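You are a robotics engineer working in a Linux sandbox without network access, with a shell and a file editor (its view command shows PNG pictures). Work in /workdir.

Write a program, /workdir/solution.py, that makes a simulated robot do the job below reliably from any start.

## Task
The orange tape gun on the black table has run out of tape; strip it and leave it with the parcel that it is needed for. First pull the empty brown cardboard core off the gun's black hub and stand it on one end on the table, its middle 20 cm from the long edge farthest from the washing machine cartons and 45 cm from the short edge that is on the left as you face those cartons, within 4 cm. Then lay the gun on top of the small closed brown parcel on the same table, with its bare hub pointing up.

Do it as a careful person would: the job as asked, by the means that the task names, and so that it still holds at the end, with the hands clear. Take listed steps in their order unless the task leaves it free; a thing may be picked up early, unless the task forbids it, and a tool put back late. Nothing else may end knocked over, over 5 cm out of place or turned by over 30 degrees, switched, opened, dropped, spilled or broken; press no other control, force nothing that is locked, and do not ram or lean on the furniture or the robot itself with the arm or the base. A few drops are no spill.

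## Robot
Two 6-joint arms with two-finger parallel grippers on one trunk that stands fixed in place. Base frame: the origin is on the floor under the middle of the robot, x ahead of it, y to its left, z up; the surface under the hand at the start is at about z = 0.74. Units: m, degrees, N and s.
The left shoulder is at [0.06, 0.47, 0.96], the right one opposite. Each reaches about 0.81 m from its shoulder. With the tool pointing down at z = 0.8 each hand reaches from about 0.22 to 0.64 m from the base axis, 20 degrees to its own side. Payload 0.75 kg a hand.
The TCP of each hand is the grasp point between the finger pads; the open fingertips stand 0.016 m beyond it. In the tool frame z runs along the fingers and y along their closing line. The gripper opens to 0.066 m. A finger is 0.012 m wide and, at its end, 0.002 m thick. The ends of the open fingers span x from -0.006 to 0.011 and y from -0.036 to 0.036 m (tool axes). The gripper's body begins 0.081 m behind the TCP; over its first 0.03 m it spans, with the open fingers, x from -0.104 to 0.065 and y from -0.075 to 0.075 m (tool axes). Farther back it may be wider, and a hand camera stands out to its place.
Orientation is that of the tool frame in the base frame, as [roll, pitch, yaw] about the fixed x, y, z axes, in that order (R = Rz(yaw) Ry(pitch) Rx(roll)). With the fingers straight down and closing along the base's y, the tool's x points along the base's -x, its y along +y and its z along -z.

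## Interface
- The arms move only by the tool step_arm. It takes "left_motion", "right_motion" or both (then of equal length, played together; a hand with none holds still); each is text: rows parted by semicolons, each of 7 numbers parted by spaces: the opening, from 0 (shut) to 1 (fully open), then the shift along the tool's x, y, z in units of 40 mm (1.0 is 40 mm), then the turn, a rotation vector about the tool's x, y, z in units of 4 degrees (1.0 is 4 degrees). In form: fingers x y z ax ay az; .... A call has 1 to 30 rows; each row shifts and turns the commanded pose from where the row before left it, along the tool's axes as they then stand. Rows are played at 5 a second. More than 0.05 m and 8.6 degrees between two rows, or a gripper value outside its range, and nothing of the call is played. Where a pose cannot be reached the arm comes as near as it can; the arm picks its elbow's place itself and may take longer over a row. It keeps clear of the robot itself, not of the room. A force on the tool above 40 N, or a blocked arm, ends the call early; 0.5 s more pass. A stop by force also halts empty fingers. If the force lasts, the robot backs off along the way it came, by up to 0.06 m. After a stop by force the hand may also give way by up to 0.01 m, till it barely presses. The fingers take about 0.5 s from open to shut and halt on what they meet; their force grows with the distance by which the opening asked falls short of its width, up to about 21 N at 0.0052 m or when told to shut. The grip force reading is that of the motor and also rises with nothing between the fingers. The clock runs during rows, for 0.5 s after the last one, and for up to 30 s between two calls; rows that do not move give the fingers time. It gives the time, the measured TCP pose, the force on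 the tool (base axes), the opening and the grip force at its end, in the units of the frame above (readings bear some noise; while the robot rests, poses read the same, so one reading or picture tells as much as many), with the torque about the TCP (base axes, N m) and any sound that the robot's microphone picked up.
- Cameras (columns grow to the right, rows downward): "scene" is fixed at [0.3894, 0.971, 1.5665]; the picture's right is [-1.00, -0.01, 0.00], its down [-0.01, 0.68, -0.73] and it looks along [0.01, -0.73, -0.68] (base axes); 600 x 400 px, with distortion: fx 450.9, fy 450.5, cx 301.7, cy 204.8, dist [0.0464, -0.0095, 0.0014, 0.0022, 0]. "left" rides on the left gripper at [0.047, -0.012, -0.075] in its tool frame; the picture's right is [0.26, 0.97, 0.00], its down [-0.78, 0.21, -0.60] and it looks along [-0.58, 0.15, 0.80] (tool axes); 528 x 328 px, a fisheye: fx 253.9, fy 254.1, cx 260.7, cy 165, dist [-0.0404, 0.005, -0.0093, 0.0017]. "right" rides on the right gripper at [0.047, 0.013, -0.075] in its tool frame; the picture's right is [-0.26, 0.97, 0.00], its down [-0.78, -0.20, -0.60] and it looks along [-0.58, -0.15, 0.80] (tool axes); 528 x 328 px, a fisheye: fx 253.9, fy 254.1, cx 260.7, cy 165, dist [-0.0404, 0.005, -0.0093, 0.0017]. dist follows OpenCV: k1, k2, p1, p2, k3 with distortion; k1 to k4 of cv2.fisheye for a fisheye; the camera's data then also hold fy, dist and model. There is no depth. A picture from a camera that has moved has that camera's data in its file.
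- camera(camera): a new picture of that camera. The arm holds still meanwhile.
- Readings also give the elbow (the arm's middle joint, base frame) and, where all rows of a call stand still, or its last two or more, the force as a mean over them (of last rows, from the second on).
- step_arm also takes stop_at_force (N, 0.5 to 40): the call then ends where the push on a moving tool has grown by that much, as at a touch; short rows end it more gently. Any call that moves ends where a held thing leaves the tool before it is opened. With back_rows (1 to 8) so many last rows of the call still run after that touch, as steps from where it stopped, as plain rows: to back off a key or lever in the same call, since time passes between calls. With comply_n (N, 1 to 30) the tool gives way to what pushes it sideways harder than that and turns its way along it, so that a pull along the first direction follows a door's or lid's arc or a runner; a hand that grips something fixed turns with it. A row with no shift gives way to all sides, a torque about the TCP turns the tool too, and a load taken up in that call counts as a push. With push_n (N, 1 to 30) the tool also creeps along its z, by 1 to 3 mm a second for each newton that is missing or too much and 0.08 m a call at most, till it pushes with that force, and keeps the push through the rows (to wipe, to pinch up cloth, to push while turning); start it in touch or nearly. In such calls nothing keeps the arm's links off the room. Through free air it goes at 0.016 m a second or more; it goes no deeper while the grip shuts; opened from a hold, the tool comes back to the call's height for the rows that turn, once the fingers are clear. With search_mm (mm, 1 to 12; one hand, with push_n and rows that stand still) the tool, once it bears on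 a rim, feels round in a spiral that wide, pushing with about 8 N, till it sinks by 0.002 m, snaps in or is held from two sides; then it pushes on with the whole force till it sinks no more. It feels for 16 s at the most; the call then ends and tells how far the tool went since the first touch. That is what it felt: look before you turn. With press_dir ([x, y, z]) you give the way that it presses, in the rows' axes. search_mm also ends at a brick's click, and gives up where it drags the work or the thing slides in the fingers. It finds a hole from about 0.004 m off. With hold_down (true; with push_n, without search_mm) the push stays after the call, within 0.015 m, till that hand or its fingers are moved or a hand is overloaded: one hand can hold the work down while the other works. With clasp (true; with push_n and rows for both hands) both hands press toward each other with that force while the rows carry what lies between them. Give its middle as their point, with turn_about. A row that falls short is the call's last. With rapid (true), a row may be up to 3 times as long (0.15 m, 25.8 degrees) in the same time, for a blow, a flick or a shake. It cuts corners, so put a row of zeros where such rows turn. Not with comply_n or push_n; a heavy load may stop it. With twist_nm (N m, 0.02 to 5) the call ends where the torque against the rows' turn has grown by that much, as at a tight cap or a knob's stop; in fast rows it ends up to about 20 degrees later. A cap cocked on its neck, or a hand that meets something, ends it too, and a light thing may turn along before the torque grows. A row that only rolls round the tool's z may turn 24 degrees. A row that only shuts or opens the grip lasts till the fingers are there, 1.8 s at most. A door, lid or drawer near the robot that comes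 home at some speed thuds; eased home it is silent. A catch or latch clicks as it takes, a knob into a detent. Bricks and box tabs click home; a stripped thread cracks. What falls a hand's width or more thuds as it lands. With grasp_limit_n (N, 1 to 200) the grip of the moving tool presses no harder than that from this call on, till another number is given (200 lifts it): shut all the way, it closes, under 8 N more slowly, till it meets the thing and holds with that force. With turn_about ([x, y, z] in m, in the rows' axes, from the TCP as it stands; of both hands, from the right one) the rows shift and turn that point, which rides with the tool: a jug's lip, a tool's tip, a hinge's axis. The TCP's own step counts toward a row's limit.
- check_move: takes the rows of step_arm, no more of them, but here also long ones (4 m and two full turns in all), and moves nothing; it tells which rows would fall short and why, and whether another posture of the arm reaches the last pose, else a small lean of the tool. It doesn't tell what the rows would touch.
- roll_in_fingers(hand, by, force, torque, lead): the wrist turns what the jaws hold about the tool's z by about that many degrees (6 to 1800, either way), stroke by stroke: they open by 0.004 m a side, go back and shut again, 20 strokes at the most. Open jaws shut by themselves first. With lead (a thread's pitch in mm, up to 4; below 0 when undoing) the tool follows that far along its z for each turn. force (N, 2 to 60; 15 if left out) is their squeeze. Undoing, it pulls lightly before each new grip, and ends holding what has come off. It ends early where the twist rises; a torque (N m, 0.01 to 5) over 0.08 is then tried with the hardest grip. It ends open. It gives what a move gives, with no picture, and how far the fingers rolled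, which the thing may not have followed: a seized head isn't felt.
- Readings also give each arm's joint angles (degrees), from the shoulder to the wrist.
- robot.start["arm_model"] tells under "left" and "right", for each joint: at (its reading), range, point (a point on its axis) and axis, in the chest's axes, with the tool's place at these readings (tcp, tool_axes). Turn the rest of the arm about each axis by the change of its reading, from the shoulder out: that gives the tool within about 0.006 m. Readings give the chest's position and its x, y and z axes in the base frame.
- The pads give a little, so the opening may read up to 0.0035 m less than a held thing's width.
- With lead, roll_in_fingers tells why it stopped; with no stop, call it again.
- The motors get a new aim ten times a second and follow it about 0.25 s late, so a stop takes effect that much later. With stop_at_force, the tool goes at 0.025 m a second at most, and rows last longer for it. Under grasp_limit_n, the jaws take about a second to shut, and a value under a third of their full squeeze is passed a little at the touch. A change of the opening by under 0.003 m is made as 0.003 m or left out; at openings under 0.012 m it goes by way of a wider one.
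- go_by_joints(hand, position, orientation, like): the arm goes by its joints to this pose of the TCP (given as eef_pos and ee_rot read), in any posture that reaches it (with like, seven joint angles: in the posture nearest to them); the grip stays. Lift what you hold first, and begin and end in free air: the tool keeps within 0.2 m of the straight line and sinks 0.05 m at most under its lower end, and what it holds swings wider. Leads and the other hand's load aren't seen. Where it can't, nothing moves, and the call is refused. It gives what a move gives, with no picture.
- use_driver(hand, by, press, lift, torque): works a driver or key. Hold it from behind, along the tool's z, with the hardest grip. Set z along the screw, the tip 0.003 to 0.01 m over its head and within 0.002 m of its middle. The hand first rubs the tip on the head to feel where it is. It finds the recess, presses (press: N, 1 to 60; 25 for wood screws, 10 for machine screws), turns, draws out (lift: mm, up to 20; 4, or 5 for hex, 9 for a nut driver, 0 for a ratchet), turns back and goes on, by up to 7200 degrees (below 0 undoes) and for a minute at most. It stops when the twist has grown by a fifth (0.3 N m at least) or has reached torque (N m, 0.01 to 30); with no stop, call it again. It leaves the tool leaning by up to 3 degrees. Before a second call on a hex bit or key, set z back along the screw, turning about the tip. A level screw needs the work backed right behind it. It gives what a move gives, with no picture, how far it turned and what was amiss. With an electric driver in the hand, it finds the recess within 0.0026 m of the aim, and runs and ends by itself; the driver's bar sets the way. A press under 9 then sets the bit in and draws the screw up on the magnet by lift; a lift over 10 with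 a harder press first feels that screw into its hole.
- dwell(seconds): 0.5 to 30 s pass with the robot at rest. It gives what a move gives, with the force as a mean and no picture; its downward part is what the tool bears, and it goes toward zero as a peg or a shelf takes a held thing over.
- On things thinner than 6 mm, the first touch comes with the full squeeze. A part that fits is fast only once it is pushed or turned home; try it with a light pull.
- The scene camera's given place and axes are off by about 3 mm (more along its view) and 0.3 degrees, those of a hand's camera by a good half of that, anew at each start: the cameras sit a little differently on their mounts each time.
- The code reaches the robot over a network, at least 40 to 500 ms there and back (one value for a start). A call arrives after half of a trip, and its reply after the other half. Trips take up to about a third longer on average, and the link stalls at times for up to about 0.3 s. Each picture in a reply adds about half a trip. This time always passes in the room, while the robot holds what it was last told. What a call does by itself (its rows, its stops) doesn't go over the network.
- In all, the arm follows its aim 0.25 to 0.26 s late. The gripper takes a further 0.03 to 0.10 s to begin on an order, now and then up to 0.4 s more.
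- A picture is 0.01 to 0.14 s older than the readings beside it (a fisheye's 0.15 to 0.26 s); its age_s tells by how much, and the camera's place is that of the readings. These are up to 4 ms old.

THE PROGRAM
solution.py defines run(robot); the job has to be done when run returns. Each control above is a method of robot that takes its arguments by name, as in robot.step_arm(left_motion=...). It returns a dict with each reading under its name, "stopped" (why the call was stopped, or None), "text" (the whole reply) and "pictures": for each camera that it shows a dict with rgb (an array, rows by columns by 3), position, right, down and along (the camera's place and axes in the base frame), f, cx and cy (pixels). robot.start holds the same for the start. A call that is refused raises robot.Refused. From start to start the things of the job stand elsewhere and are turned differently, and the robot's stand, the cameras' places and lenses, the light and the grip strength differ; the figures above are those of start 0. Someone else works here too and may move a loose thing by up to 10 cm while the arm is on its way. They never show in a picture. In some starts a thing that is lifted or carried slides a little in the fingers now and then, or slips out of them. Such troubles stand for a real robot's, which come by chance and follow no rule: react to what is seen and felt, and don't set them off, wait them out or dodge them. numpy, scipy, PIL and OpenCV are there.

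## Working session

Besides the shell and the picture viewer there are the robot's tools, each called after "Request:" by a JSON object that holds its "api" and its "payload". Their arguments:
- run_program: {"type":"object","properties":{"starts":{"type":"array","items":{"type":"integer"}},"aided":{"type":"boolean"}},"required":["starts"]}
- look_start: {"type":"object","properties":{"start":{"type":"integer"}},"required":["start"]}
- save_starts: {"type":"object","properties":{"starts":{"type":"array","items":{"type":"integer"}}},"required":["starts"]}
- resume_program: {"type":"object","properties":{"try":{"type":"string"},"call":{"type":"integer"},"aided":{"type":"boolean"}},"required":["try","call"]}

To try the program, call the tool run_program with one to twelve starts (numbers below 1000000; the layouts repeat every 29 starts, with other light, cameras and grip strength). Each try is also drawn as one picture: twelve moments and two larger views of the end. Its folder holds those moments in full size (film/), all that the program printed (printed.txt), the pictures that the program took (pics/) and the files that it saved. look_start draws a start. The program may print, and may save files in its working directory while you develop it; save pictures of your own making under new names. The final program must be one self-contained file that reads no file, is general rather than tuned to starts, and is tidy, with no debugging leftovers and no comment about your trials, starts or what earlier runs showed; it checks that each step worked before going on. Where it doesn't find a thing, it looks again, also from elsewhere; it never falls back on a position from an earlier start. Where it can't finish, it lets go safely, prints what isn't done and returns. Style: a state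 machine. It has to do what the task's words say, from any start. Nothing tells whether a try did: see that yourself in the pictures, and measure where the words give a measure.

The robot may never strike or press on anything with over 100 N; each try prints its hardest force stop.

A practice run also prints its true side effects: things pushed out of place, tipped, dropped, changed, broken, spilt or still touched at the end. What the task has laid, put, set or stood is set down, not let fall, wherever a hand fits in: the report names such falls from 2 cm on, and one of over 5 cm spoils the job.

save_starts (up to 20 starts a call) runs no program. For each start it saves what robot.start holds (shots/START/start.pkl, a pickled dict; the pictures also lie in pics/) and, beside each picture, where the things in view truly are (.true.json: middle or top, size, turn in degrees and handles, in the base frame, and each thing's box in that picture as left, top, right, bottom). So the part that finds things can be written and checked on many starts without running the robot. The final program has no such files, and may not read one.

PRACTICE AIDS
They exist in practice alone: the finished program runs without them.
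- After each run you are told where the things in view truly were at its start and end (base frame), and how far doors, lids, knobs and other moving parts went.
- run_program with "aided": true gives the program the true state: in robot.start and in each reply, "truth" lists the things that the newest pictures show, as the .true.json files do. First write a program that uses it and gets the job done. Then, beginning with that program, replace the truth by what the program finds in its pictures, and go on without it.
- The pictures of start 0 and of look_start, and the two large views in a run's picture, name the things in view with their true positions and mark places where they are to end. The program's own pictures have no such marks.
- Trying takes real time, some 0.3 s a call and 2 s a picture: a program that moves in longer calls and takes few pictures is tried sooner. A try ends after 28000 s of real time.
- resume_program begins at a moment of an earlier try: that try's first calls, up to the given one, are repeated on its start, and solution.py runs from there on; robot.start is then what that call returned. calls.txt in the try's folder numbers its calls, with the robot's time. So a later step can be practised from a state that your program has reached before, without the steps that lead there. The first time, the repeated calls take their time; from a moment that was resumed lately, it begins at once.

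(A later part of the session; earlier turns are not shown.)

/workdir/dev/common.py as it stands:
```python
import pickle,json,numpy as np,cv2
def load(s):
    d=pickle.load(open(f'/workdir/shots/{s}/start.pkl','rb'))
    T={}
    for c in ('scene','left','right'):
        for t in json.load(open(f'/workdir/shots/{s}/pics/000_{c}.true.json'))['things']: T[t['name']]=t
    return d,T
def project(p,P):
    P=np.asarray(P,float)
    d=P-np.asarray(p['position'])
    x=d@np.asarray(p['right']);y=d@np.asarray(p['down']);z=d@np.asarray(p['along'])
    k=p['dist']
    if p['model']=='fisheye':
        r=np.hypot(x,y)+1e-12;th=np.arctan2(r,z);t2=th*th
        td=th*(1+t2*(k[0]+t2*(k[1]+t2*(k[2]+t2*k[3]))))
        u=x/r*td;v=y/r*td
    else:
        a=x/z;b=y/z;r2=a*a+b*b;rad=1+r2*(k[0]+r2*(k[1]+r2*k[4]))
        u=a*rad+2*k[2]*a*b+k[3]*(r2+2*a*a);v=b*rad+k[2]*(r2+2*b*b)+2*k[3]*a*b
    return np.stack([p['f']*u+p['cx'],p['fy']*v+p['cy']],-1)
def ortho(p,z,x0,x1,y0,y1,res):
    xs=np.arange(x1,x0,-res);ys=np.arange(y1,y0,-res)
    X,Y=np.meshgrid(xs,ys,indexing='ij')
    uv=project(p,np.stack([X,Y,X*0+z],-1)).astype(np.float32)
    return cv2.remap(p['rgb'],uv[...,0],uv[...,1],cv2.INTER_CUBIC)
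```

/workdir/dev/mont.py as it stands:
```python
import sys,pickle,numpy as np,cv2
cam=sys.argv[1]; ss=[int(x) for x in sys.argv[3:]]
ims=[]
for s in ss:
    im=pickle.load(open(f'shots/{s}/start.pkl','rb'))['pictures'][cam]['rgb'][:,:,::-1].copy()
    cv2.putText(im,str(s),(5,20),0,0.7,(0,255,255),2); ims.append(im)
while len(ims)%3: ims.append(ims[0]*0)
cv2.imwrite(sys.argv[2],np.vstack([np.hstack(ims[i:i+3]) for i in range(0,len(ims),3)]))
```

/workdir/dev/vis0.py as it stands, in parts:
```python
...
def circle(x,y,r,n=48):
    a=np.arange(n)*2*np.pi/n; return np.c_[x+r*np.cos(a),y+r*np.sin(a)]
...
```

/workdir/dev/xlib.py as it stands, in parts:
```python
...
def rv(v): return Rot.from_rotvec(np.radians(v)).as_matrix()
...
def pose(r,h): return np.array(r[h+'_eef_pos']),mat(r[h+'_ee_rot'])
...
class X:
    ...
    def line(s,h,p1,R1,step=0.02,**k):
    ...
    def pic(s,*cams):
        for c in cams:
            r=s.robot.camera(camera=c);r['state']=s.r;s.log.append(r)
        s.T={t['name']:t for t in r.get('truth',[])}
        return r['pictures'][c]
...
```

```bash
cd /workdir; cat > dev/zoomg.py <<'E'
import sys; sys.path.insert(0,'dev')
from common import *
from xlib import pose
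ims=[]
for s,h in [(5,'right'),(21,'right'),(20,'left'),(8,'left'),(18,'left'),(26,'right')]:
    d,T=load(s);p=d['pictures']['scene'];t,R=pose(d,h)
    u,v=project(p,t-0.1*R[:,2])
    im=cv2.getRectSubPix(p['rgb'],(140,140),(float(u),float(v)))
    im=(255*np.clip(im/130.,0,1)**0.6).astype(np.uint8)
    im=cv2.resize(im,None,fx=4,fy=4,interpolation=cv2.INTER_CUBIC)[:,:,::-1].copy()
    def px(X): return tuple(((project(p,R@(np.array(X)/1000)+t)-[u,v]+70)*4).astype(int))
    for z,c in((-81,(0,255,0)),(-111,(0,255,255))):
        B=[(-104,-75,z),(65,-75,z),(65,75,z),(-104,75,z)]
        for i in range(4): cv2.line(im,px(B[i]),px(B[(i+1)%4]),c,1)
    for z in(0,-50,-100,-150,-200): cv2.circle(im,px((0,0,z)),2,(0,0,255),-1)
    cv2.circle(im,px((47,12 if h=='right' else -12,-75)),3,(255,0,255),-1)
    ims.append(im)
cv2.imwrite('dev/z.png',np.vstack([np.hstack(ims[i:i+3]) for i in range(0,6,3)]))
E
python3 dev/zoomg.py
```

```text
(no output)
```

View /workdir/dev/z.png

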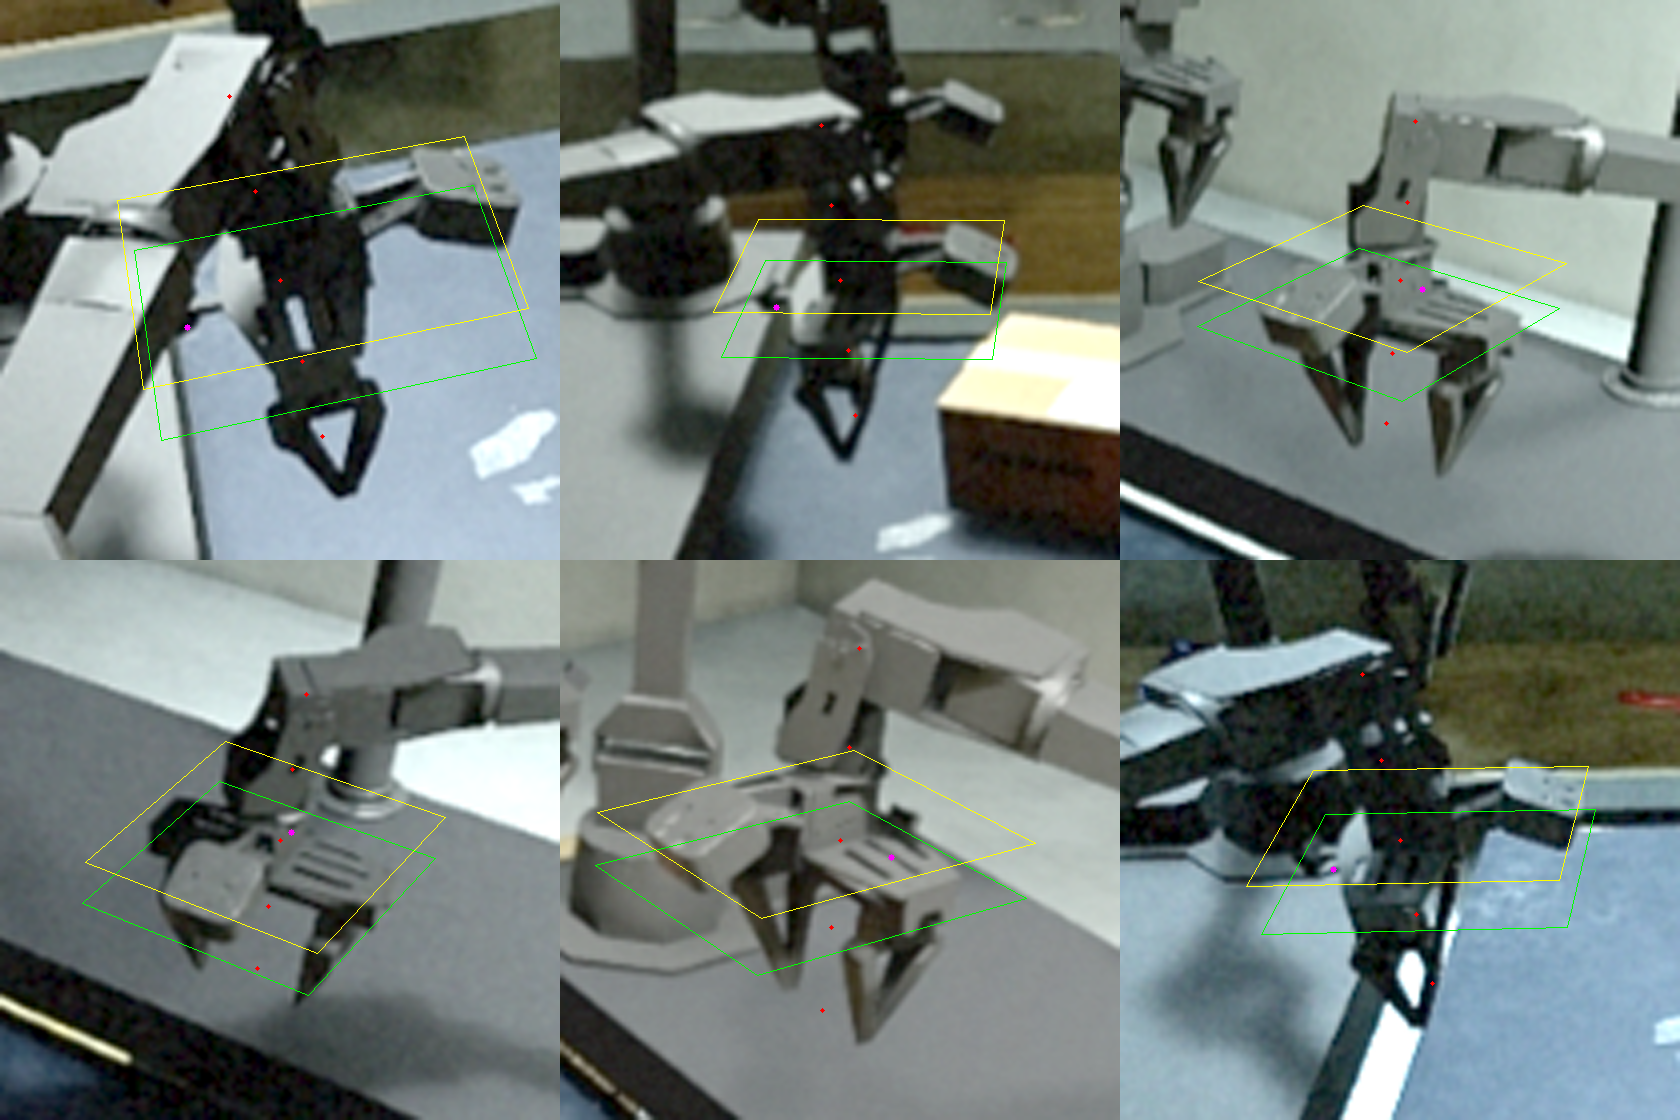

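```bash
cd /workdir; cat > dev/col.py <<'E'
import sys; sys.path.insert(0,'dev')
from common import *
from xlib import rv
np.set_printoptions(precision=2,suppress=True,linewidth=160)
A={}
for s in range(40):
    d,T=load(s);O=np.array(T['empty tape core']['centre'])+[0,-.001,-.043];pc=T['parcel']
    Rp=rv([0,0,pc['yaw']])
    pts=dict(handle=O+[.108,-.008,.056],plate=O+[.032,-.102,.084],base=O+[.04,-.055,.003],parcel=np.array(pc['centre'])+Rp@[-.06,.06,.06],parcel2=np.array(pc['centre'])+Rp@[.06,-.06,.06],tape=np.array(pc['centre'])+[0,0,.06],table=O+[.3,-.25,0],roll=O+[.021+.05,-.234,.072])
    p=d['pictures']['scene']
    for k,P in pts.items():
        u,v=project(p,P)
        if 2<u<597 and 2<v<397: A.setdefault(k,[]).append(cv2.getRectSubPix(p['rgb'],(3,3),(float(u),float(v))).reshape(-1,3).mean(0))
    # side of core facing the camera
    e=p['position']-O;e[2]=0;e/=np.linalg.norm(e);u,v=project(p,O+e*.042+[0,0,.06]);A.setdefault('coreside',[]).append(p['rgb'][int(v+.5),int(u+.5)].astype(float))
for k,v in A.items():
    v=np.array(v);l=np.log(v+8);print(k,len(v),'rgb',np.median(v,0).round(),'R',np.percentile(v[:,0],[5,95]).round(),'a',np.percentile(l[:,0]-l[:,1],[0,10,50,90,100]),'b',np.percentile(l[:,1]-l[:,2],[0,10,50,90,100]))
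E
python3 dev/col.py; python3 dev/mont.py right dev/z.png 2 3 9 11 13 19 22 24 31
```

```text
handle 40 rgb [176.  87.  68.] R [131. 228.] a [0.23 0.32 0.62 0.78 0.84] b [0.   0.07 0.2  0.39 0.46]
plate 40 rgb [194. 107.  76.] R [164. 247.] a [0.14 0.33 0.53 0.72 0.74] b [0.06 0.16 0.33 0.41 0.47]
base 40 rgb [62. 37. 34.] R [  7. 202.] a [-0.06  0.07  0.36  0.82  1.04] b [-0.03  0.02  0.08  0.28  0.45]
parcel 40 rgb [129. 114.  83.] R [109. 177.] a [-0.04  0.08  0.11  0.17  0.19] b [0.21 0.26 0.3  0.33 0.38]
parcel2 40 rgb [132. 137. 136.] R [101. 177.] a [-0.22 -0.1  -0.07 -0.02  0.02] b [-0.07 -0.03  0.01  0.05  0.08]
tape 40 rgb [165. 160. 126.] R [136. 210.] a [-0.12 -0.02  0.02  0.08  0.11] b [0.05 0.15 0.25 0.28 0.3 ]
table 40 rgb [36. 47. 57.] R [25. 56.] a [-0.32 -0.27 -0.22 -0.14 -0.11] b [-0.25 -0.22 -0.17 -0.12 -0.08]
roll 40 rgb [91. 97. 62.] R [ 55. 125.] a [-0.21 -0.08 -0.04  0.01  0.05] b [0.   0.26 0.4  0.49 0.59]
coreside 40 rgb [32. 21.  6.] R [17. 97.] a [-0.01  0.06  0.32  0.55  0.69] b [0.08 0.34 0.55 0.73 0.81]
```

View /workdir/dev/z.png

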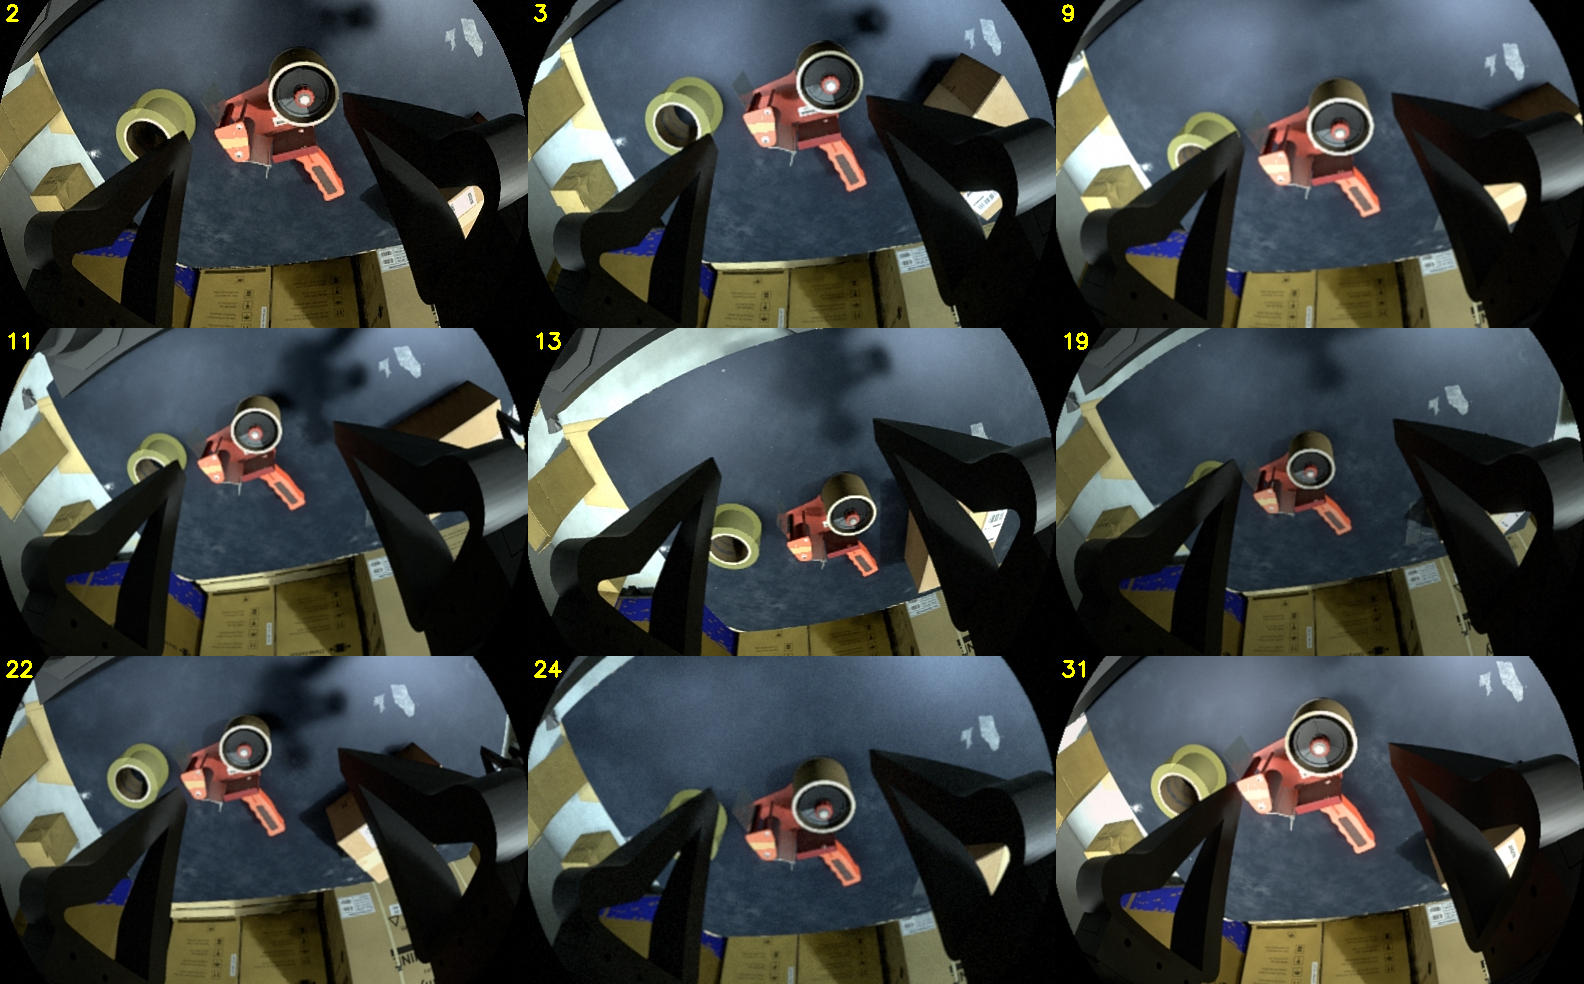

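```bash
mkdir -p /workdir/src; cd /workdir; cat > src/a_head.py <<'E'
"""Strip the empty core off a tape gun, stand it on the table and lay the gun on the parcel.

Lengths are in metres and angles in degrees; the drawings of the things are in millimetres.
"""
import itertools
import warnings
from collections import namedtuple

import cv2
import numpy as np
from scipy.spatial.transform import Rotation

warnings.filterwarnings("ignore", message="Gimbal lock")

MM = 0.001
UP = np.array([0.0, 0.0, 1.0])
TABLE_Z = 0.74
TABLE_SIZE = (0.80, 1.20)
PARCEL_SIZE = (0.26, 0.20, 0.12)
CORE_RADIUS, CORE_HEIGHT, CORE_SEAT = 0.040, 0.072, 0.007
GOAL_FROM_NEAR_EDGE, GOAL_FROM_LEFT_EDGE = 0.20, 0.45


# ---------------------------------------------------------------- geometry

def turn(vector):
    """The rotation matrix of a rotation vector."""
    return Rotation.from_rotvec(vector, degrees=True).as_matrix()


def turn_vector(matrix):
    return Rotation.from_matrix(matrix).as_rotvec(degrees=True)


def unit(vector):
    return vector / np.linalg.norm(vector, axis=-1, keepdims=True)


def ramp(value, low, high):
    return np.clip((value - low) / (high - low), 0, 1)


class Pose:
    """A position p with axes R (as columns)."""

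    def __init__(self, p, R=None):
        self.p = np.array(p, float)
        self.R = np.eye(3) if R is None else np.array(R, float)

    @staticmethod
    def level(x, y, z, yaw=0.0):
        return Pose([x, y, z], turn([0, 0, yaw]))

    def __mul__(self, other):
        return Pose(self.apply(other.p), self.R @ other.R)

    def apply(self, points):
        return np.asarray(points) @ self.R.T + self.p

    def inverse(self):
        return Pose(-self.p @ self.R, self.R.T)

    def shifted(self, shift):
        return Pose(self.p + shift, self.R)

    def raised(self, height):
        return self.shifted(UP * height)

    def turned(self, matrix, about):
        return Pose(about + matrix @ (self.p - about), matrix @ self.R)

    def toward(self, other, share):
        swing = turn_vector(other.R @ self.R.T)
        return Pose(self.p + share * (other.p - self.p), turn(share * swing) @ self.R)

    def distance(self, other):
        return np.linalg.norm(other.p - self.p)

    def angle(self, other):
        return np.linalg.norm(turn_vector(other.R @ self.R.T))

    @property
    def yaw(self):
        return np.degrees(np.arctan2(self.R[1, 0] - self.R[0, 1], self.R[0, 0] + self.R[1, 1]))

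    @property
    def tilt(self):
        return np.degrees(np.arccos(np.clip(self.R[2, 2], -1, 1)))

    @property
    def righting(self):
        """The least turn that sets the z axis upright."""
        axis = np.cross(self.R[:, 2], UP)
        return turn(axis / (np.linalg.norm(axis) + 1e-12) * self.tilt)


E
cat > src/b_shapes.py <<'E'
# ---------------------------------------------------------------- what the things look like

def circle(radius, count=32):
    angle = np.arange(count) * 2 * np.pi / count
    return radius * np.c_[np.cos(angle), np.sin(angle)]


def rectangle(length, width):
    return np.array([[-1, -1], [1, -1], [1, 1], [-1, 1]]) * [length / 2, width / 2]


def outline(corners, z, step=4, bright_inside=True, closed=True, facing=0):
    """Edge samples of a level, anticlockwise polygon: point, normal to the bright side, facing.

    With facing 1 (or -1) a sample counts only if the camera is on its bright (or dark) side.
    """
    corners = np.array(corners, float)
    ends = np.roll(corners, -1, axis=0)
    rows = []
    for a, b in list(zip(corners, ends))[:None if closed else -1]:
        count = max(1, round(np.linalg.norm(b - a) / step))
        tx, ty = unit(b - a) * (1 if bright_inside else -1)
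        for share in (np.arange(count) + 0.5) / count:
            rows.append([*(a + share * (b - a)) * MM, z * MM, -ty, tx, 0, facing])
    return np.array(rows)


def beside(corners, z, offset, step):
    """Points that run along a polygon, offset to its inside."""
    samples = outline(corners, z, step)
    return samples[:, :3] + samples[:, 3:6] * offset * MM


# edges: samples for the exact fit. probes: (colour cue, points, weight) for the rough search.
# posts: upright cylinders (x, y, radius, top) that fill the thing. yaws: its distinct turns.
Shape = namedtuple("Shape", "name edges probes posts middle grid yaws")

# The gun lies on its base plate; its origin is under the hub, and the handle runs toward x.
TOP_PLATE = [(19.7, -114.6), (22.7, -117.9), (36.2, -117.4), (70.3, -107.9), (75.2, -103.6),
             (76.7, -95.7), (74.4, -87.5), (68.6, -83.4), (34.0, -77.3), (19.3, -77.9),
             (16.2, -80.3)]
HANDLE = [(96.5, -30.0), (108.1, -27.0), (118.0, -16.4), (131.8, -15.2), (141.6, -8.4),
          (153.8, -7.3), (163.6, -0.8), (176.5, 1.0), (188.0, 7.3), (206.5, 8.8), (210.1, 15.0),
          (199.9, 43.5), (191.9, 45.6), (176.0, 36.4), (135.2, 23.8), (105.6, 7.6), (93.2, 4.3)]
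INLAY = [(126.2, 8.6), (128.2, -6.1), (195.0, 16.9), (189.2, 33.1)]
WALL = [(82.9, -57.2), (95.4, -56.0), (88.9, 8.0), (77.4, 6.4)]
LABEL = [(60.9, -53.1), (77.8, -51.4), (74.8, -17.0), (58.1, -18.5)]
WALL_TOP, KNOB_TOP = 0.0734, 0.093

GUN_EDGES = np.vstack([
    outline(TOP_PLATE, 84), outline(HANDLE, 56, closed=False), outline(WALL, 73.4),
    outline(INLAY, 56.3, bright_inside=False), outline(LABEL, 3),
    outline([(88, 12.3), (45, 13.3)], 3, closed=False),
    outline([(0, -45), (14.4, -105)], 3, closed=False)])
GUN_PROBES = [
    ("orange", beside(TOP_PLATE, 84, 6, 15), 0.3), ("orange", beside(HANDLE, 56, 3, 15), 0.4),
    ("orange", beside(WALL, 73, 5, 30), 0.15), ("orange", np.array([[0, 0, 0.088]]), 0.05),
    ("orange", beside(HANDLE[3:14], 45, -22, 25), -0.3),
    ("orange", np.c_[circle(0.028, 10), np.full(10, 0.07)], -0.15),
    ("red", np.array([[30, -55, 3], [50, -45, 3], [60, 0, 3], [50, -70, 3]]) * MM, 0.1)]
GUN_POSTS = np.array(
    [(0, 0, 13, 93), (64, -97, 14, 84), (35, -98, 21, 84), (97, -65, 4, 78), (89, -82, 6, 78),
     (112, -71, 6, 55), (0, -118, 14, 78)]
    + [(83.5 + 0.1 * s, 2 - s, 6, 73) for s in range(0, 56, 9)]
    + [(105 + 18 * s, -10 + 7.4 * s, 16, 56) for s in range(6)]) * MM


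def rim_edges(z):
    return np.vstack([outline(circle(42.3), z, 10), outline(circle(37.7), z, 10, False)])


def rim_probes(z, weight):
    def ring(radius):
        return np.c_[circle(radius, 20), np.full(20, z)] * MM
    return [("ridge", ring(40), weight), ("ridge", ring(29), -0.5 * weight)]


ALL_ROUND = np.arange(0, 360, 5.0)
GUN_MIDDLE = np.array([0.085, -0.035, 0.0])
BARE_GUN = Shape("gun", np.vstack([GUN_EDGES, outline(circle(12, 12), 88.5, 10)]), GUN_PROBES,
                 np.vstack([GUN_POSTS, [0, 0, 0.036, 0.070]]), GUN_MIDDLE, 0.004, ALL_ROUND)
LOADED_GUN = Shape("gun", np.vstack([GUN_EDGES, rim_edges(79) + [0.0005, 0.001, 0, 0, 0, 0, 0]]),
                   GUN_PROBES + rim_probes(79, 0.3), np.vstack([GUN_POSTS, [0, 0, 0.043, 0.079]]),
                   GUN_MIDDLE, 0.004, ALL_ROUND)
CORE = Shape("core", rim_edges(72),
             rim_probes(72, 1.0) + [("warm", np.c_[circle(0.054, 20), np.full(20, 0.072)], -0.3)],
             np.array([[0, 0, 0.043, 0.072]]), np.zeros(3), 0.002, [0.0])
ROLL = Shape("roll", np.vstack([outline(circle(37.7), 72, 10, False), outline(circle(58), 72, 10)]),
             rim_probes(72, 0.5) + [("olive", np.c_[circle(0.051, 20), np.full(20, 0.072)], 0.7)],
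             np.array([[0, 0, 0.060, 0.072]]), np.zeros(3), 0.003, [0.0])

LID = rectangle(*np.array(PARCEL_SIZE[:2]) / MM)
PARCEL = Shape("parcel",
               np.vstack([outline(LID, 120, 10), outline(LID, 0, 25, facing=-1),
                          outline([(-120, -24), (120, -24)], 120, 15, closed=False),
                          outline([(120, 24), (-120, 24)], 120, 15, closed=False)]),
               [("tan", beside(LID, 120, 12, 35), 0.6), ("tan", beside(LID, 120, 60, 60), 0.4),
                ("tan", beside(LID, 120, -14, 35), -0.6), ("warm", beside(LID, 0, 12, 60), 0.3),
                ("warm", beside(LID, 0, -16, 60), -0.3)],
               np.zeros((0, 4)), np.zeros(3), 0.007, np.arange(0, 180, 5.0))

BOARD = rectangle(*np.array(TABLE_SIZE) / MM)
TABLE = Shape("table",
              np.vstack([outline(BOARD, 0, 20, False, facing=-1),
                         outline(BOARD, -18, 20, False, facing=1)]),
              [("slate", beside(BOARD, 0, 20, 60), 1.0), ("slate", beside(BOARD, 0, -25, 60), -1.0)],
              np.zeros((0, 4)), np.zeros(3), 0.008, np.arange(-30, 31, 1.5))

# The hull of a finger in the tool's axes, with y counted outward from its pad.
FINGER = np.array([[11, 0, 17], [-3, 0, 17], [11, 3, 17], [17, 38, -26], [-10, 38, -26],
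                   [17, 45, -60], [16, 0, -60], [-15, 0, -60]]) * MM


E
cat > src/c_vision.py <<'E'
# ---------------------------------------------------------------- finding things in pictures

# match: the share of the edges in view that lie on an edge of the picture. seen: the share of
# all edges that do. spread: the standard error of the thing's middle.
Sighting = namedtuple("Sighting", "pose match seen spread")


class Picture:
    """A camera picture with its geometry and its colour cues."""

    def __init__(self, data):
        self.data = data
        axes = np.column_stack([data["right"], data["down"], data["along"]])
        self.camera = Pose(data["position"], Rotation.from_matrix(axes).as_matrix())
        self.fisheye = data.get("model") == "fisheye"
        rgb = np.asarray(data["rgb"], np.float32)
        self.light = cv2.GaussianBlur(np.sqrt(rgb @ np.float32([0.7, 0.3, 0]) / 255), (0, 0), 0.7)
        self.usable = np.zeros(self.light.shape, np.float32)
        self.usable[3:-3, 3:-3] = 1
        red, green, blue = np.moveaxis(cv2.GaussianBlur(rgb, (0, 0), 0.7) + 8, 2, 0)
        redness, yellowness = np.log(red / green), np.log(green / blue)
        warm = ramp(redness + yellowness, 0.05, 0.2)
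        reddish = ramp(redness - 0.6 * yellowness, 0.04, 0.16)
        width = 15 if self.fisheye else 5
        ridge = cv2.morphologyEx(self.light, cv2.MORPH_TOPHAT, np.ones((width, width), np.uint8))
        self.cues = {
            "warm": warm,
            "red": reddish,
            "orange": reddish * ramp(red, 60, 120),
            "tan": np.maximum(warm, 0.5) * (1 - reddish) * ramp(red, 60, 110),
            "olive": warm * ramp(redness, 0.12, 0.04) * ramp(green, 40, 70),
            "ridge": ramp(ridge, 0.02, 0.14) * (1 - reddish),
            "slate": 0.5 * ramp(-yellowness, -0.1, 0.25) + 0.5 * ramp(self.light, 0.7, 0.4)}

    def project(self, points):
        x, y, z = np.moveaxis((points - self.camera.p) @ self.camera.R, -1, 0)
        k = self.data["dist"]
        if self.fisheye:
            r = np.hypot(x, y) + 1e-12
            theta = np.minimum(np.arctan2(r, z), 1.5)
            t = theta ** 2
            scale = theta * (1 + t * (k[0] + t * (k[1] + t * (k[2] + t * k[3])))) / r
            u, v = x * scale, y * scale
        else:
            a, b = (np.clip(c / np.maximum(z, 1e-3), -1.3, 1.3) for c in (x, y))
            t = a * a + b * b
            scale = 1 + t * (k[0] + t * (k[1] + t * k[4]))
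            u = a * scale + 2 * k[2] * a * b + k[3] * (t + 2 * a * a)
            v = b * scale + 2 * k[3] * a * b + k[2] * (t + 2 * b * b)
        return np.stack([self.data["f"] * u + self.data["cx"],
                         self.data["fy"] * v + self.data["cy"]], axis=-1)

    @staticmethod
    def sample(image, pixels):
        grid = np.atleast_2d(pixels[..., 0]), np.atleast_2d(pixels[..., 1])
        values = cv2.remap(image, *(g.astype(np.float32) for g in grid), cv2.INTER_LINEAR)
        return values.reshape(pixels.shape[:-1])

    def mask_fingers(self, tool, opening):
        """Marks as unusable what the camera's own fingers and its lens rim cover."""
        shares = np.linspace(0, 1, 12)[:, None]
        mask = np.zeros(self.usable.shape, np.uint8)
        for side in (1, -1):
            hull = tool.apply((FINGER + [0, opening / 2, 0]) * [1, side, 1])
            for a, b in itertools.combinations(hull, 2):
                line = self.project(a + shares * (b - a)).astype(np.int32)
                cv2.polylines(mask, [line], False, 1, 3)
        contours, _ = cv2.findContours(mask, cv2.RETR_EXTERNAL, cv2.CHAIN_APPROX_NONE)
        cv2.drawContours(mask, contours, -1, 1, -1)
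        rows, columns = np.indices(mask.shape)
        mask[np.hypot(columns - self.data["cx"], rows - self.data["cy"]) > self.data["f"]] = 1
        self.usable[mask > 0] = 0

    def mask_balls(self, balls):
        """Marks as unusable what the given balls (x, y, z, radius) cover."""
        for ball in balls:
            middle = self.project(ball[:3])
            radius = np.linalg.norm(self.project(ball[:3] + self.camera.R[:, 0] * ball[3]) - middle)
            cv2.circle(self.usable, tuple(int(c) for c in middle), int(radius), 0, -1)

    def search(self, shape, near, reach, yaws, keep):
        """The best level poses of a shape by colour, with its middle within reach of near."""
        step = shape.grid
        probes = [(cue, points - shape.middle, weight) for cue, points, weight in shape.probes]
        pad = int(max(np.hypot(*points[:, :2].T).max() for _, points, _ in probes) / step) + 2
        nx, ny = (np.broadcast_to(reach, 2) / step).astype(int)
        xs, ys = (near[i] + step * np.arange(-n - pad, n + pad + 1) for i, n in enumerate((nx, ny)))
        maps = []
        for cue, points, weight in probes:
            plane = np.stack(np.meshgrid(xs, ys, [near[2] + points[0, 2]], indexing="ij"), -1)
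            pixels = self.project(plane[:, :, 0])
            values = self.sample(np.float32(self.cues[cue] * self.usable), pixels)
            if shape is TABLE:
                values += 0.5 * (1 - self.sample(self.usable, pixels))
            maps.append(cv2.GaussianBlur(values, (0, 0), 0.7) * np.float32(weight / len(points)))
        scores = np.zeros((len(yaws), 2 * nx + 1, 2 * ny + 1), np.float32)
        for score, yaw in zip(scores, yaws):
            spin = turn([0, 0, yaw])[:2, :2]
            for values, (_, points, _) in zip(maps, probes):
                for i, j in np.rint(points[:, :2] @ spin.T / step).astype(int) + pad:
                    score += values[i:i + 2 * nx + 1, j:j + 2 * ny + 1]
        found = []
        for _ in range(keep):
            k, i, j = np.unravel_index(scores.argmax(), scores.shape)
            middle = Pose.level(xs[i + pad], ys[j + pad], near[2], yaws[k])
            found.append((middle * Pose(-shape.middle), scores[k, i, j]))
            scores[max(k - 1, 0):k + 2, max(i - 2, 0):i + 3, max(j - 2, 0):j + 3] = -9
        return found

    def in_view(self, shape, pose):
        """Which edge samples of a shape the camera can see."""
        points, normals, facing = shape.edges[:, :3], shape.edges[:, 3:6], shape.edges[:, 6]
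        rays = pose.inverse().apply(self.camera.p) - points
        visible = (facing * np.sum(rays * normals, axis=1) >= 0) & (rays[:, 2] > 0.005)
        for x, y, radius, top in shape.posts:
            run = rays[:, :2] * ((top - points[:, 2]) / np.maximum(rays[:, 2], 0.005))[:, None]
            to_post = [x, y] - points[:, :2]
            share = np.clip(np.sum(run * to_post, axis=1) / (np.sum(run * run, axis=1) + 1e-12), 0, 1)
            gap = np.linalg.norm(to_post - share[:, None] * run, axis=1)
            visible &= (top < points[:, 2] + 0.003) | (gap > radius)
        return visible & (self.sample(self.usable, self.project(pose.apply(points))) > 0.99)

    def find_edges(self, points, normals, tangents, reach):
        """For each sample: the picture's normal, the offset along it to an edge, and a weight."""
        pixels = self.project(points)
        along = unit(self.project(points + 1e-4 * tangents) - pixels + 1e-12)
        across = np.c_[-along[:, 1], along[:, 0]]
        across *= np.sign(np.sum((self.project(points + 1e-4 * normals) - pixels) * across, 1))[:, None]
        offsets = np.arange(-np.ceil(reach) - 1, np.ceil(reach) + 1.1, 0.5)
        lines = pixels[:, None] + offsets[:, None] * across[:, None]
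        profile = sum(self.sample(self.light, lines + k * along[:, None]) for k in (-1, 0, 1)) / 3
        slope = profile[:, 2:] - profile[:, :-2]
        before, peak, after, offsets = slope[:, :-2], slope[:, 1:-1], slope[:, 2:], offsets[2:-2]
        merit = np.minimum(peak, 0.08) * np.exp(-(offsets / reach) ** 2)
        merit *= (peak >= before) & (peak >= after) & (self.sample(self.usable, lines[:, 2:-2]) > 0.9)
        best = np.arange(len(points)), merit.argmax(axis=1)
        bend = np.minimum(before[best] - 2 * peak[best] + after[best], -1e-6)
        offset = offsets[best[1]] + np.clip(0.25 * (before[best] - after[best]) / bend, -0.25, 0.25)
        return across, offset, ramp(peak[best], 0.01, 0.04) * (merit[best] > 0)

    def fit(self, shape, pose, reach, height_error, tilt_error):
        """Moves a pose till the shape's edges, sought within reach, lie on those of the picture."""
        first = pose
        pivot = shape.middle + UP * shape.edges[:, 2].mean()
        prior = 1 / np.array([0.03, 0.03, height_error, *np.radians([tilt_error, tilt_error, 20])]) ** 2
        widest = reach * self.data["f"] / np.linalg.norm(pose.apply(pivot) - self.camera.p)
        for pixels in np.geomspace(max(widest, 2.0), 1.5, 9):
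            edges = shape.edges[self.in_view(shape, pose)]
            if len(edges) < 12:
                return Sighting(pose, 0.0, 0.0, 1.0)
            points, normals = pose.apply(edges[:, :3]), edges[:, 3:6] @ pose.R.T
            across, offset, weight = self.find_edges(points, normals, np.cross(normals, pose.R[:, 2]), pixels)
            pull = np.stack([np.sum((self.project(points + 1e-4 * axis) - self.project(points)) * across, 1)
                             for axis in np.eye(3)], axis=1) / 1e-4
            middle = pose.apply(pivot)
            jacobian = np.c_[pull, np.cross(points - middle, pull)]
            so_far = np.r_[middle - first.apply(pivot), np.radians(turn_vector(pose.R @ first.R.T))]
            change = np.zeros(6)
            for _ in range(3):
                trust = 0.25 * weight / (1 + ((offset - jacobian @ change) / (0.35 * pixels)) ** 2)
                normal = jacobian.T @ (jacobian * trust[:, None]) + np.diag(prior)
                change = np.linalg.solve(normal, jacobian.T @ (trust * offset) - prior * so_far)
            pose = pose.turned(turn(np.degrees(change[3:])), middle).shifted(change[:3])
        hits = np.sum(weight * ramp(np.abs(offset - jacobian @ change), 1.5, 0.7))
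        spread = np.sqrt(np.trace(np.linalg.inv(normal)[:3, :3]))
        return Sighting(pose, hits / len(edges), hits / len(shape.edges), spread)

    def locate(self, shape, near, reach, yaws=None):
        """The best sighting of a thing that rests level at the height of near."""
        yaws = shape.yaws if yaws is None else yaws
        errors = (0.012, 6.0) if self.fisheye else (1e-4, 0.01)
        candidates = self.search(shape, near, reach, yaws, keep=6)
        best, best_merit = None, -np.inf
        for pose, score in candidates:
            sighting = self.fit(shape, pose, max(3 * shape.grid, 0.008), *errors)
            sighting = self.fit(shape, sighting.pose, shape.grid, *errors)
            merit = sighting.match + sighting.seen + score
            if merit > best_merit:
                best, best_merit = sighting, merit
        self.last_score = best_merit - best.match - best.seen
        return best


E
cat > dev/t_scene.py <<'E'
import sys,time; sys.path.insert(0,'dev')
from common import load
exec(''.join(open('src/'+f).read() for f in('a_head.py','b_shapes.py','c_vision.py')))
np.set_printoptions(precision=0,suppress=True,linewidth=160)
wrap=lambda a,m:(a+m/2)%m-m/2
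for s in [int(a) for a in sys.argv[1:]] or range(40):
    d,T=load(s);t0=time.time();pic=Picture(d['pictures']['scene'])
    O=np.array(T['orange gun brake knob']['pivot']);tab=O+[.103,.128,0]
    r=pic.locate(TABLE,[.6,0,TABLE_Z],[.25,.35]);o='%2d T %s %.1f m%.2f s%.2f c%.2f'%(s,(r.pose.p-tab)[:2]*1000,r.pose.yaw,r.match,r.seen,pic.last_score);c=r.pose.p
    r=pic.locate(LOADED_GUN,c,[.4,.6]);o+=' |G %s %.0f m%.2f c%.2f'%((r.pose.p-O)[:2]*1000,r.pose.yaw,r.match,pic.last_score)
    r=pic.locate(PARCEL,c,[.35,.55]);P=T['parcel'];o+=' |P %s %.0f m%.2f c%.2f'%((r.pose.p-P['centre'])[:2]*1000,wrap(r.pose.yaw-P['yaw'],180),r.match,pic.last_score)
    r=pic.locate(ROLL,c,[.35,.55]);o+=' |R %s m%.2f c%.2f'%((r.pose.p-O-[.021,-.234,0])[:2]*1000,r.match,pic.last_score)
    print(o,'%.1f'%(time.time()-t0))
E
python3 dev/t_scene.py
```

```text
 0 T [  1. -10.] 0.1 m0.46 s0.23 c0.46 |G [1. 1.] 0 m0.92 c0.97 |P [0. 0.] -0 m0.96 c0.91 |R [1. 2.] m0.99 c1.06 1.4
 1 T [ 2. -2.] 0.1 m0.79 s0.40 c0.39 |G [-7. -3.] 0 m0.96 c0.97 |P [-7. -2.] -0 m0.97 c1.02 |R [-6. -2.] m0.98 c0.98 1.3
 2 T [14.  1.] 0.1 m0.62 s0.31 c0.40 |G [3. 1.] 0 m0.94 c0.97 |P [3. 3.] -0 m0.96 c1.00 |R [3. 1.] m0.98 c0.98 1.3
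 3 T [  5. -10.] 0.1 m0.46 s0.23 c0.35 |G [-4. -9.] -0 m0.94 c0.75 |P [-4. -9.] 0 m0.95 c1.06 |R [-4. -8.] m0.98 c0.85 1.3
 4 T [14.  0.] -0.3 m0.77 s0.39 c0.54 |G [ 5. -0.] -0 m0.90 c1.03 |P [ 6. -0.] -0 m0.88 c1.08 |R [ 3. -1.] m0.90 c1.03 1.4
 5 T [15.  2.] -0.2 m0.43 s0.17 c0.32 |G [2. 1.] -0 m0.95 c0.97 |P [3. 4.] -1 m0.94 c1.06 |R [1. 1.] m1.00 c0.98 1.3
 6 T [  9. -10.] -0.3 m0.42 s0.21 c0.38 |G [  3. -12.] -1 m0.87 c1.02 |P [  4. -15.] -0 m0.96 c0.84 |R [  1. -11.] m0.85 c0.99 1.4
 7 T [23. -3.] 0.2 m0.67 s0.26 c0.37 |G [14. -2.] -0 m0.95 c1.10 |P [12. -1.] 1 m0.98 c0.97 |R [15. -2.] m0.96 c0.99 1.4
 8 T [ 9. -3.] 0.6 m0.82 s0.32 c0.46 |G [ 5. -1.] 0 m0.96 c1.06 |P [ 3. -3.] 0 m0.89 c1.00 |R [ 6. -0.] m0.99 c1.06 1.3
 9 T [-6.  2.] -0.5 m0.49 s0.25 c0.46 |G [-14.   3.] -0 m0.91 c1.05 |P [-14.   4.] 0 m0.91 c1.09 |R [-15.   2.] m0.99 c1.01 1.2
10 T [-5.  2.] 0.2 m0.73 s0.32 c0.44 |G [-5. -1.] 0 m0.93 c1.08 |P [-6.  1.] 1 m0.83 c1.05 |R [-5. -1.] m0.96 c0.98 0.8
11 T [10.  5.] -0.1 m0.61 s0.30 c0.41 |G [2. 1.] 0 m0.88 c0.91 |P [1. 0.] -0 m0.79 c1.06 |R [1. 3.] m0.89 c1.05 0.8
12 T [ 4. -2.] -0.3 m0.52 s0.26 c0.46 |G [-2. -3.] -0 m0.88 c1.00 |P [-1. -5.] -0 m0.95 c0.99 |R [-4. -2.] m0.91 c0.95 0.9
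13 T [17. -7.] 0.0 m0.59 s0.30 c0.60 |G [  9. -11.] 0 m0.90 c1.02 |P [ 10. -13.] 0 m0.85 c1.03 |R [ 9. -9.] m0.87 c1.04 0.8
14 T [ 3. -9.] -0.3 m0.44 s0.22 c0.41 |G [-0. -9.] -1 m0.88 c0.98 |P [  1. -12.] -0 m0.85 c1.08 |R [-2. -8.] m0.96 c1.05 0.8
15 T [-7.  2.] 0.3 m0.66 s0.22 c0.26 |G [ 5. -0.] -0 m0.95 c1.09 |P [3. 0.] 1 m0.84 c0.95 |R [ 6. -0.] m0.97 c1.04 0.8
16 T [-1. 97.] 0.4 m0.43 s0.22 c0.31 |G [-9. -5.] -0 m0.95 c0.95 |P [-12.  -5.] 0 m0.81 c1.00 |R [-8. -5.] m0.98 c0.97 0.8
17 T [ 7. -9.] 0.2 m0.37 s0.19 c0.45 |G [ 2. -6.] -0 m0.90 c0.97 |P [  2. -10.] 0 m0.87 c0.95 |R [ 2. -3.] m0.87 c0.95 0.8
18 T [  4. -22.] 0.8 m0.45 s0.18 c0.45 |G [ -4. -14.] -0 m0.80 c1.06 |P [-3. -9.] 0 m0.83 c0.92 |R [ -6. -20.] m0.91 c1.04 1.3
19 T [ 1. 47.] -0.8 m0.41 s0.21 c0.33 |G [-4. -3.] -1 m0.92 c0.92 |P [-2. -5.] 1 m0.82 c1.01 |R [-5. -3.] m0.99 c1.05 1.2
20 T [15.  7.] -0.1 m0.69 s0.27 c0.46 |G [10. 15.] -0 m0.96 c1.08 |P [ 8. 11.] -0 m0.84 c0.90 |R [10. 18.] m0.93 c1.08 1.0
21 T [10. -1.] 0.2 m0.38 s0.19 c0.32 |G [ 3. -5.] 0 m0.92 c1.00 |P [ 1. -8.] 0 m0.84 c1.06 |R [ 4. -3.] m0.98 c0.82 0.8
22 T [7. 1.] 0.2 m0.48 s0.24 c0.39 |G [-5.  1.] 0 m0.96 c0.97 |P [-5.  3.] -0 m0.93 c1.05 |R [-5.  0.] m0.97 c1.00 0.9
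23 T [-10.  -2.] 0.0 m0.60 s0.30 c0.31 |G [-6. -2.] -0 m0.97 c1.08 |P [-5. -2.] -0 m0.97 c0.99 |R [-7. -2.] m0.98 c0.99 0.9
24 T [-6. -1.] -0.6 m0.48 s0.24 c0.61 |G [-11.  -0.] -0 m0.90 c1.02 |P [-11.   3.] 0 m0.87 c1.07 |R [-11.  -1.] m0.97 c1.01 1.2
25 T [ 7. -5.] 0.1 m0.78 s0.27 c0.28 |G [-1. -7.] 0 m0.96 c1.04 |P [-3. -6.] 1 m0.87 c0.95 |R [-0. -6.] m0.99 c0.88 1.2
26 T [ 3. 48.] 0.1 m0.43 s0.22 c0.45 |G [-4.  3.] -0 m0.93 c0.73 |P [-5.  2.] -0 m0.89 c0.77 |R [-3.  4.] m0.97 c0.45 1.2
27 T [ -9. -11.] 0.4 m0.75 s0.25 c0.28 |G [  8. -12.] 0 m0.90 c1.09 |P [  5. -10.] 1 m0.90 c0.95 |R [  9. -11.] m0.99 c1.01 1.1
28 T [ 8. -4.] -0.0 m0.49 s0.24 c0.47 |G [ 2. -6.] -0 m0.94 c1.05 |P [ 1. -9.] 1 m0.96 c1.05 |R [ 2. -4.] m1.00 c1.03 0.8
29 T [-8.  3.] -0.2 m0.46 s0.23 c0.48 |G [-12.   3.] 0 m0.95 c0.96 |P [-15.   7.] 0 m0.92 c1.06 |R [-11.   3.] m0.98 c1.05 0.8
30 T [ 5. -6.] 0.3 m0.44 s0.22 c0.32 |G [-1. -6.] -0 m0.92 c0.91 |P [-2. -8.] -0 m0.93 c1.04 |R [ 1. -3.] m0.91 c0.86 0.8
31 T [-41.   7.] 0.1 m0.66 s0.33 c0.32 |G [4. 2.] 0 m0.93 c1.03 |P [2. 1.] -0 m0.89 c1.06 |R [5. 4.] m0.98 c1.02 0.8
32 T [1. 3.] 0.1 m0.62 s0.31 c0.39 |G [-7.  1.] 0 m0.94 c1.04 |P [-8.  1.] 0 m0.96 c0.99 |R [-6.  3.] m0.98 c1.01 0.8
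33 T [32. -1.] 0.1 m0.59 s0.30 c0.47 |G [-8. -1.] 0 m0.74 c0.74 |P [-9.  0.] -0 m0.89 c0.99 |R [275. 519.] m0.14 c0.53 0.8
34 T [ -4. -21.] 0.1 m0.49 s0.24 c0.48 |G [-8. -4.] -0 m0.89 c0.86 |P [-10.  -8.] -0 m0.90 c1.05 |R [-8. -2.] m0.99 c0.91 0.8
35 T [-13.  -3.] -0.1 m0.61 s0.30 c0.39 |G [-2. -3.] -0 m0.97 c1.02 |P [-1. -4.] -0 m0.95 c1.02 |R [-3. -3.] m1.00 c1.04 1.1
36 T [11.  5.] -0.2 m0.64 s0.25 c0.37 |G [2. 2.] -0 m0.96 c1.05 |P [2. 1.] 0 m0.95 c0.93 |R [2. 3.] m0.93 c0.91 1.2
37 T [ 1. -8.] 0.2 m0.68 s0.28 c0.49 |G [ 2. -6.] 0 m0.95 c1.07 |P [ 2. -4.] 1 m0.92 c0.93 |R [ 1. -8.] m0.98 c1.06 1.2
38 T [ 16. -34.] 0.1 m0.53 s0.26 c0.25 |G [ 7. -1.] 0 m0.91 c0.94 |P [ 8. -3.] 0 m0.89 c1.08 |R [8. 2.] m0.97 c1.04 0.8
39 T [-0.  5.] 0.1 m0.42 s0.21 c0.42 |G [-8.  3.] -0 m0.88 c0.96 |P [-9.  3.] 1 m0.90 c1.06 |R [-8.  3.] m0.99 c0.90 0.8
```

```bash
cd /workdir; cat > dev/t_tab.py <<'E'
import sys,time; sys.path.insert(0,'dev')
from common import load,ortho
exec(''.join(open('src/'+f).read() for f in('a_head.py','b_shapes.py','c_vision.py')))
ims=[]
for s in [int(a) for a in sys.argv[1:]]:
    d,T=load(s);p=d['pictures']['scene'];pic=Picture(p)
    O=np.array(T['orange gun brake knob']['pivot']);cx,cy,_=O+[.103,.128,0]
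    g=pic.locate(LOADED_GUN,O+GUN_MIDDLE,.03).pose.p-O;cx+=g[0];cy+=g[1]
    res=0.0025
    im=ortho(p,0.74,cx-0.5,cx+0.5,cy-0.7,cy+0.7,res)
    im=(255*(im/255.)**0.6).astype(np.uint8)[:,:,::-1].copy()
    def px(x,y): return (int(round((cy+0.7-y)/res)),int(round((cx+0.5-x)/res)))
    for a in outline(BOARD,0,40): cv2.circle(im,px(cx+a[0],cy+a[1]),1,(0,255,0),-1)
    cv2.putText(im,str(s),(5,20),0,0.7,(0,255,255),2)
    ims.append(im[:400,:560])
cv2.imwrite('dev/z.png',np.vstack([np.hstack(ims[i:i+3]) for i in range(0,len(ims),3)]))
E
python3 dev/t_tab.py 16 19 26 31 33 38 15 27 34
```

```text
(no output)
```

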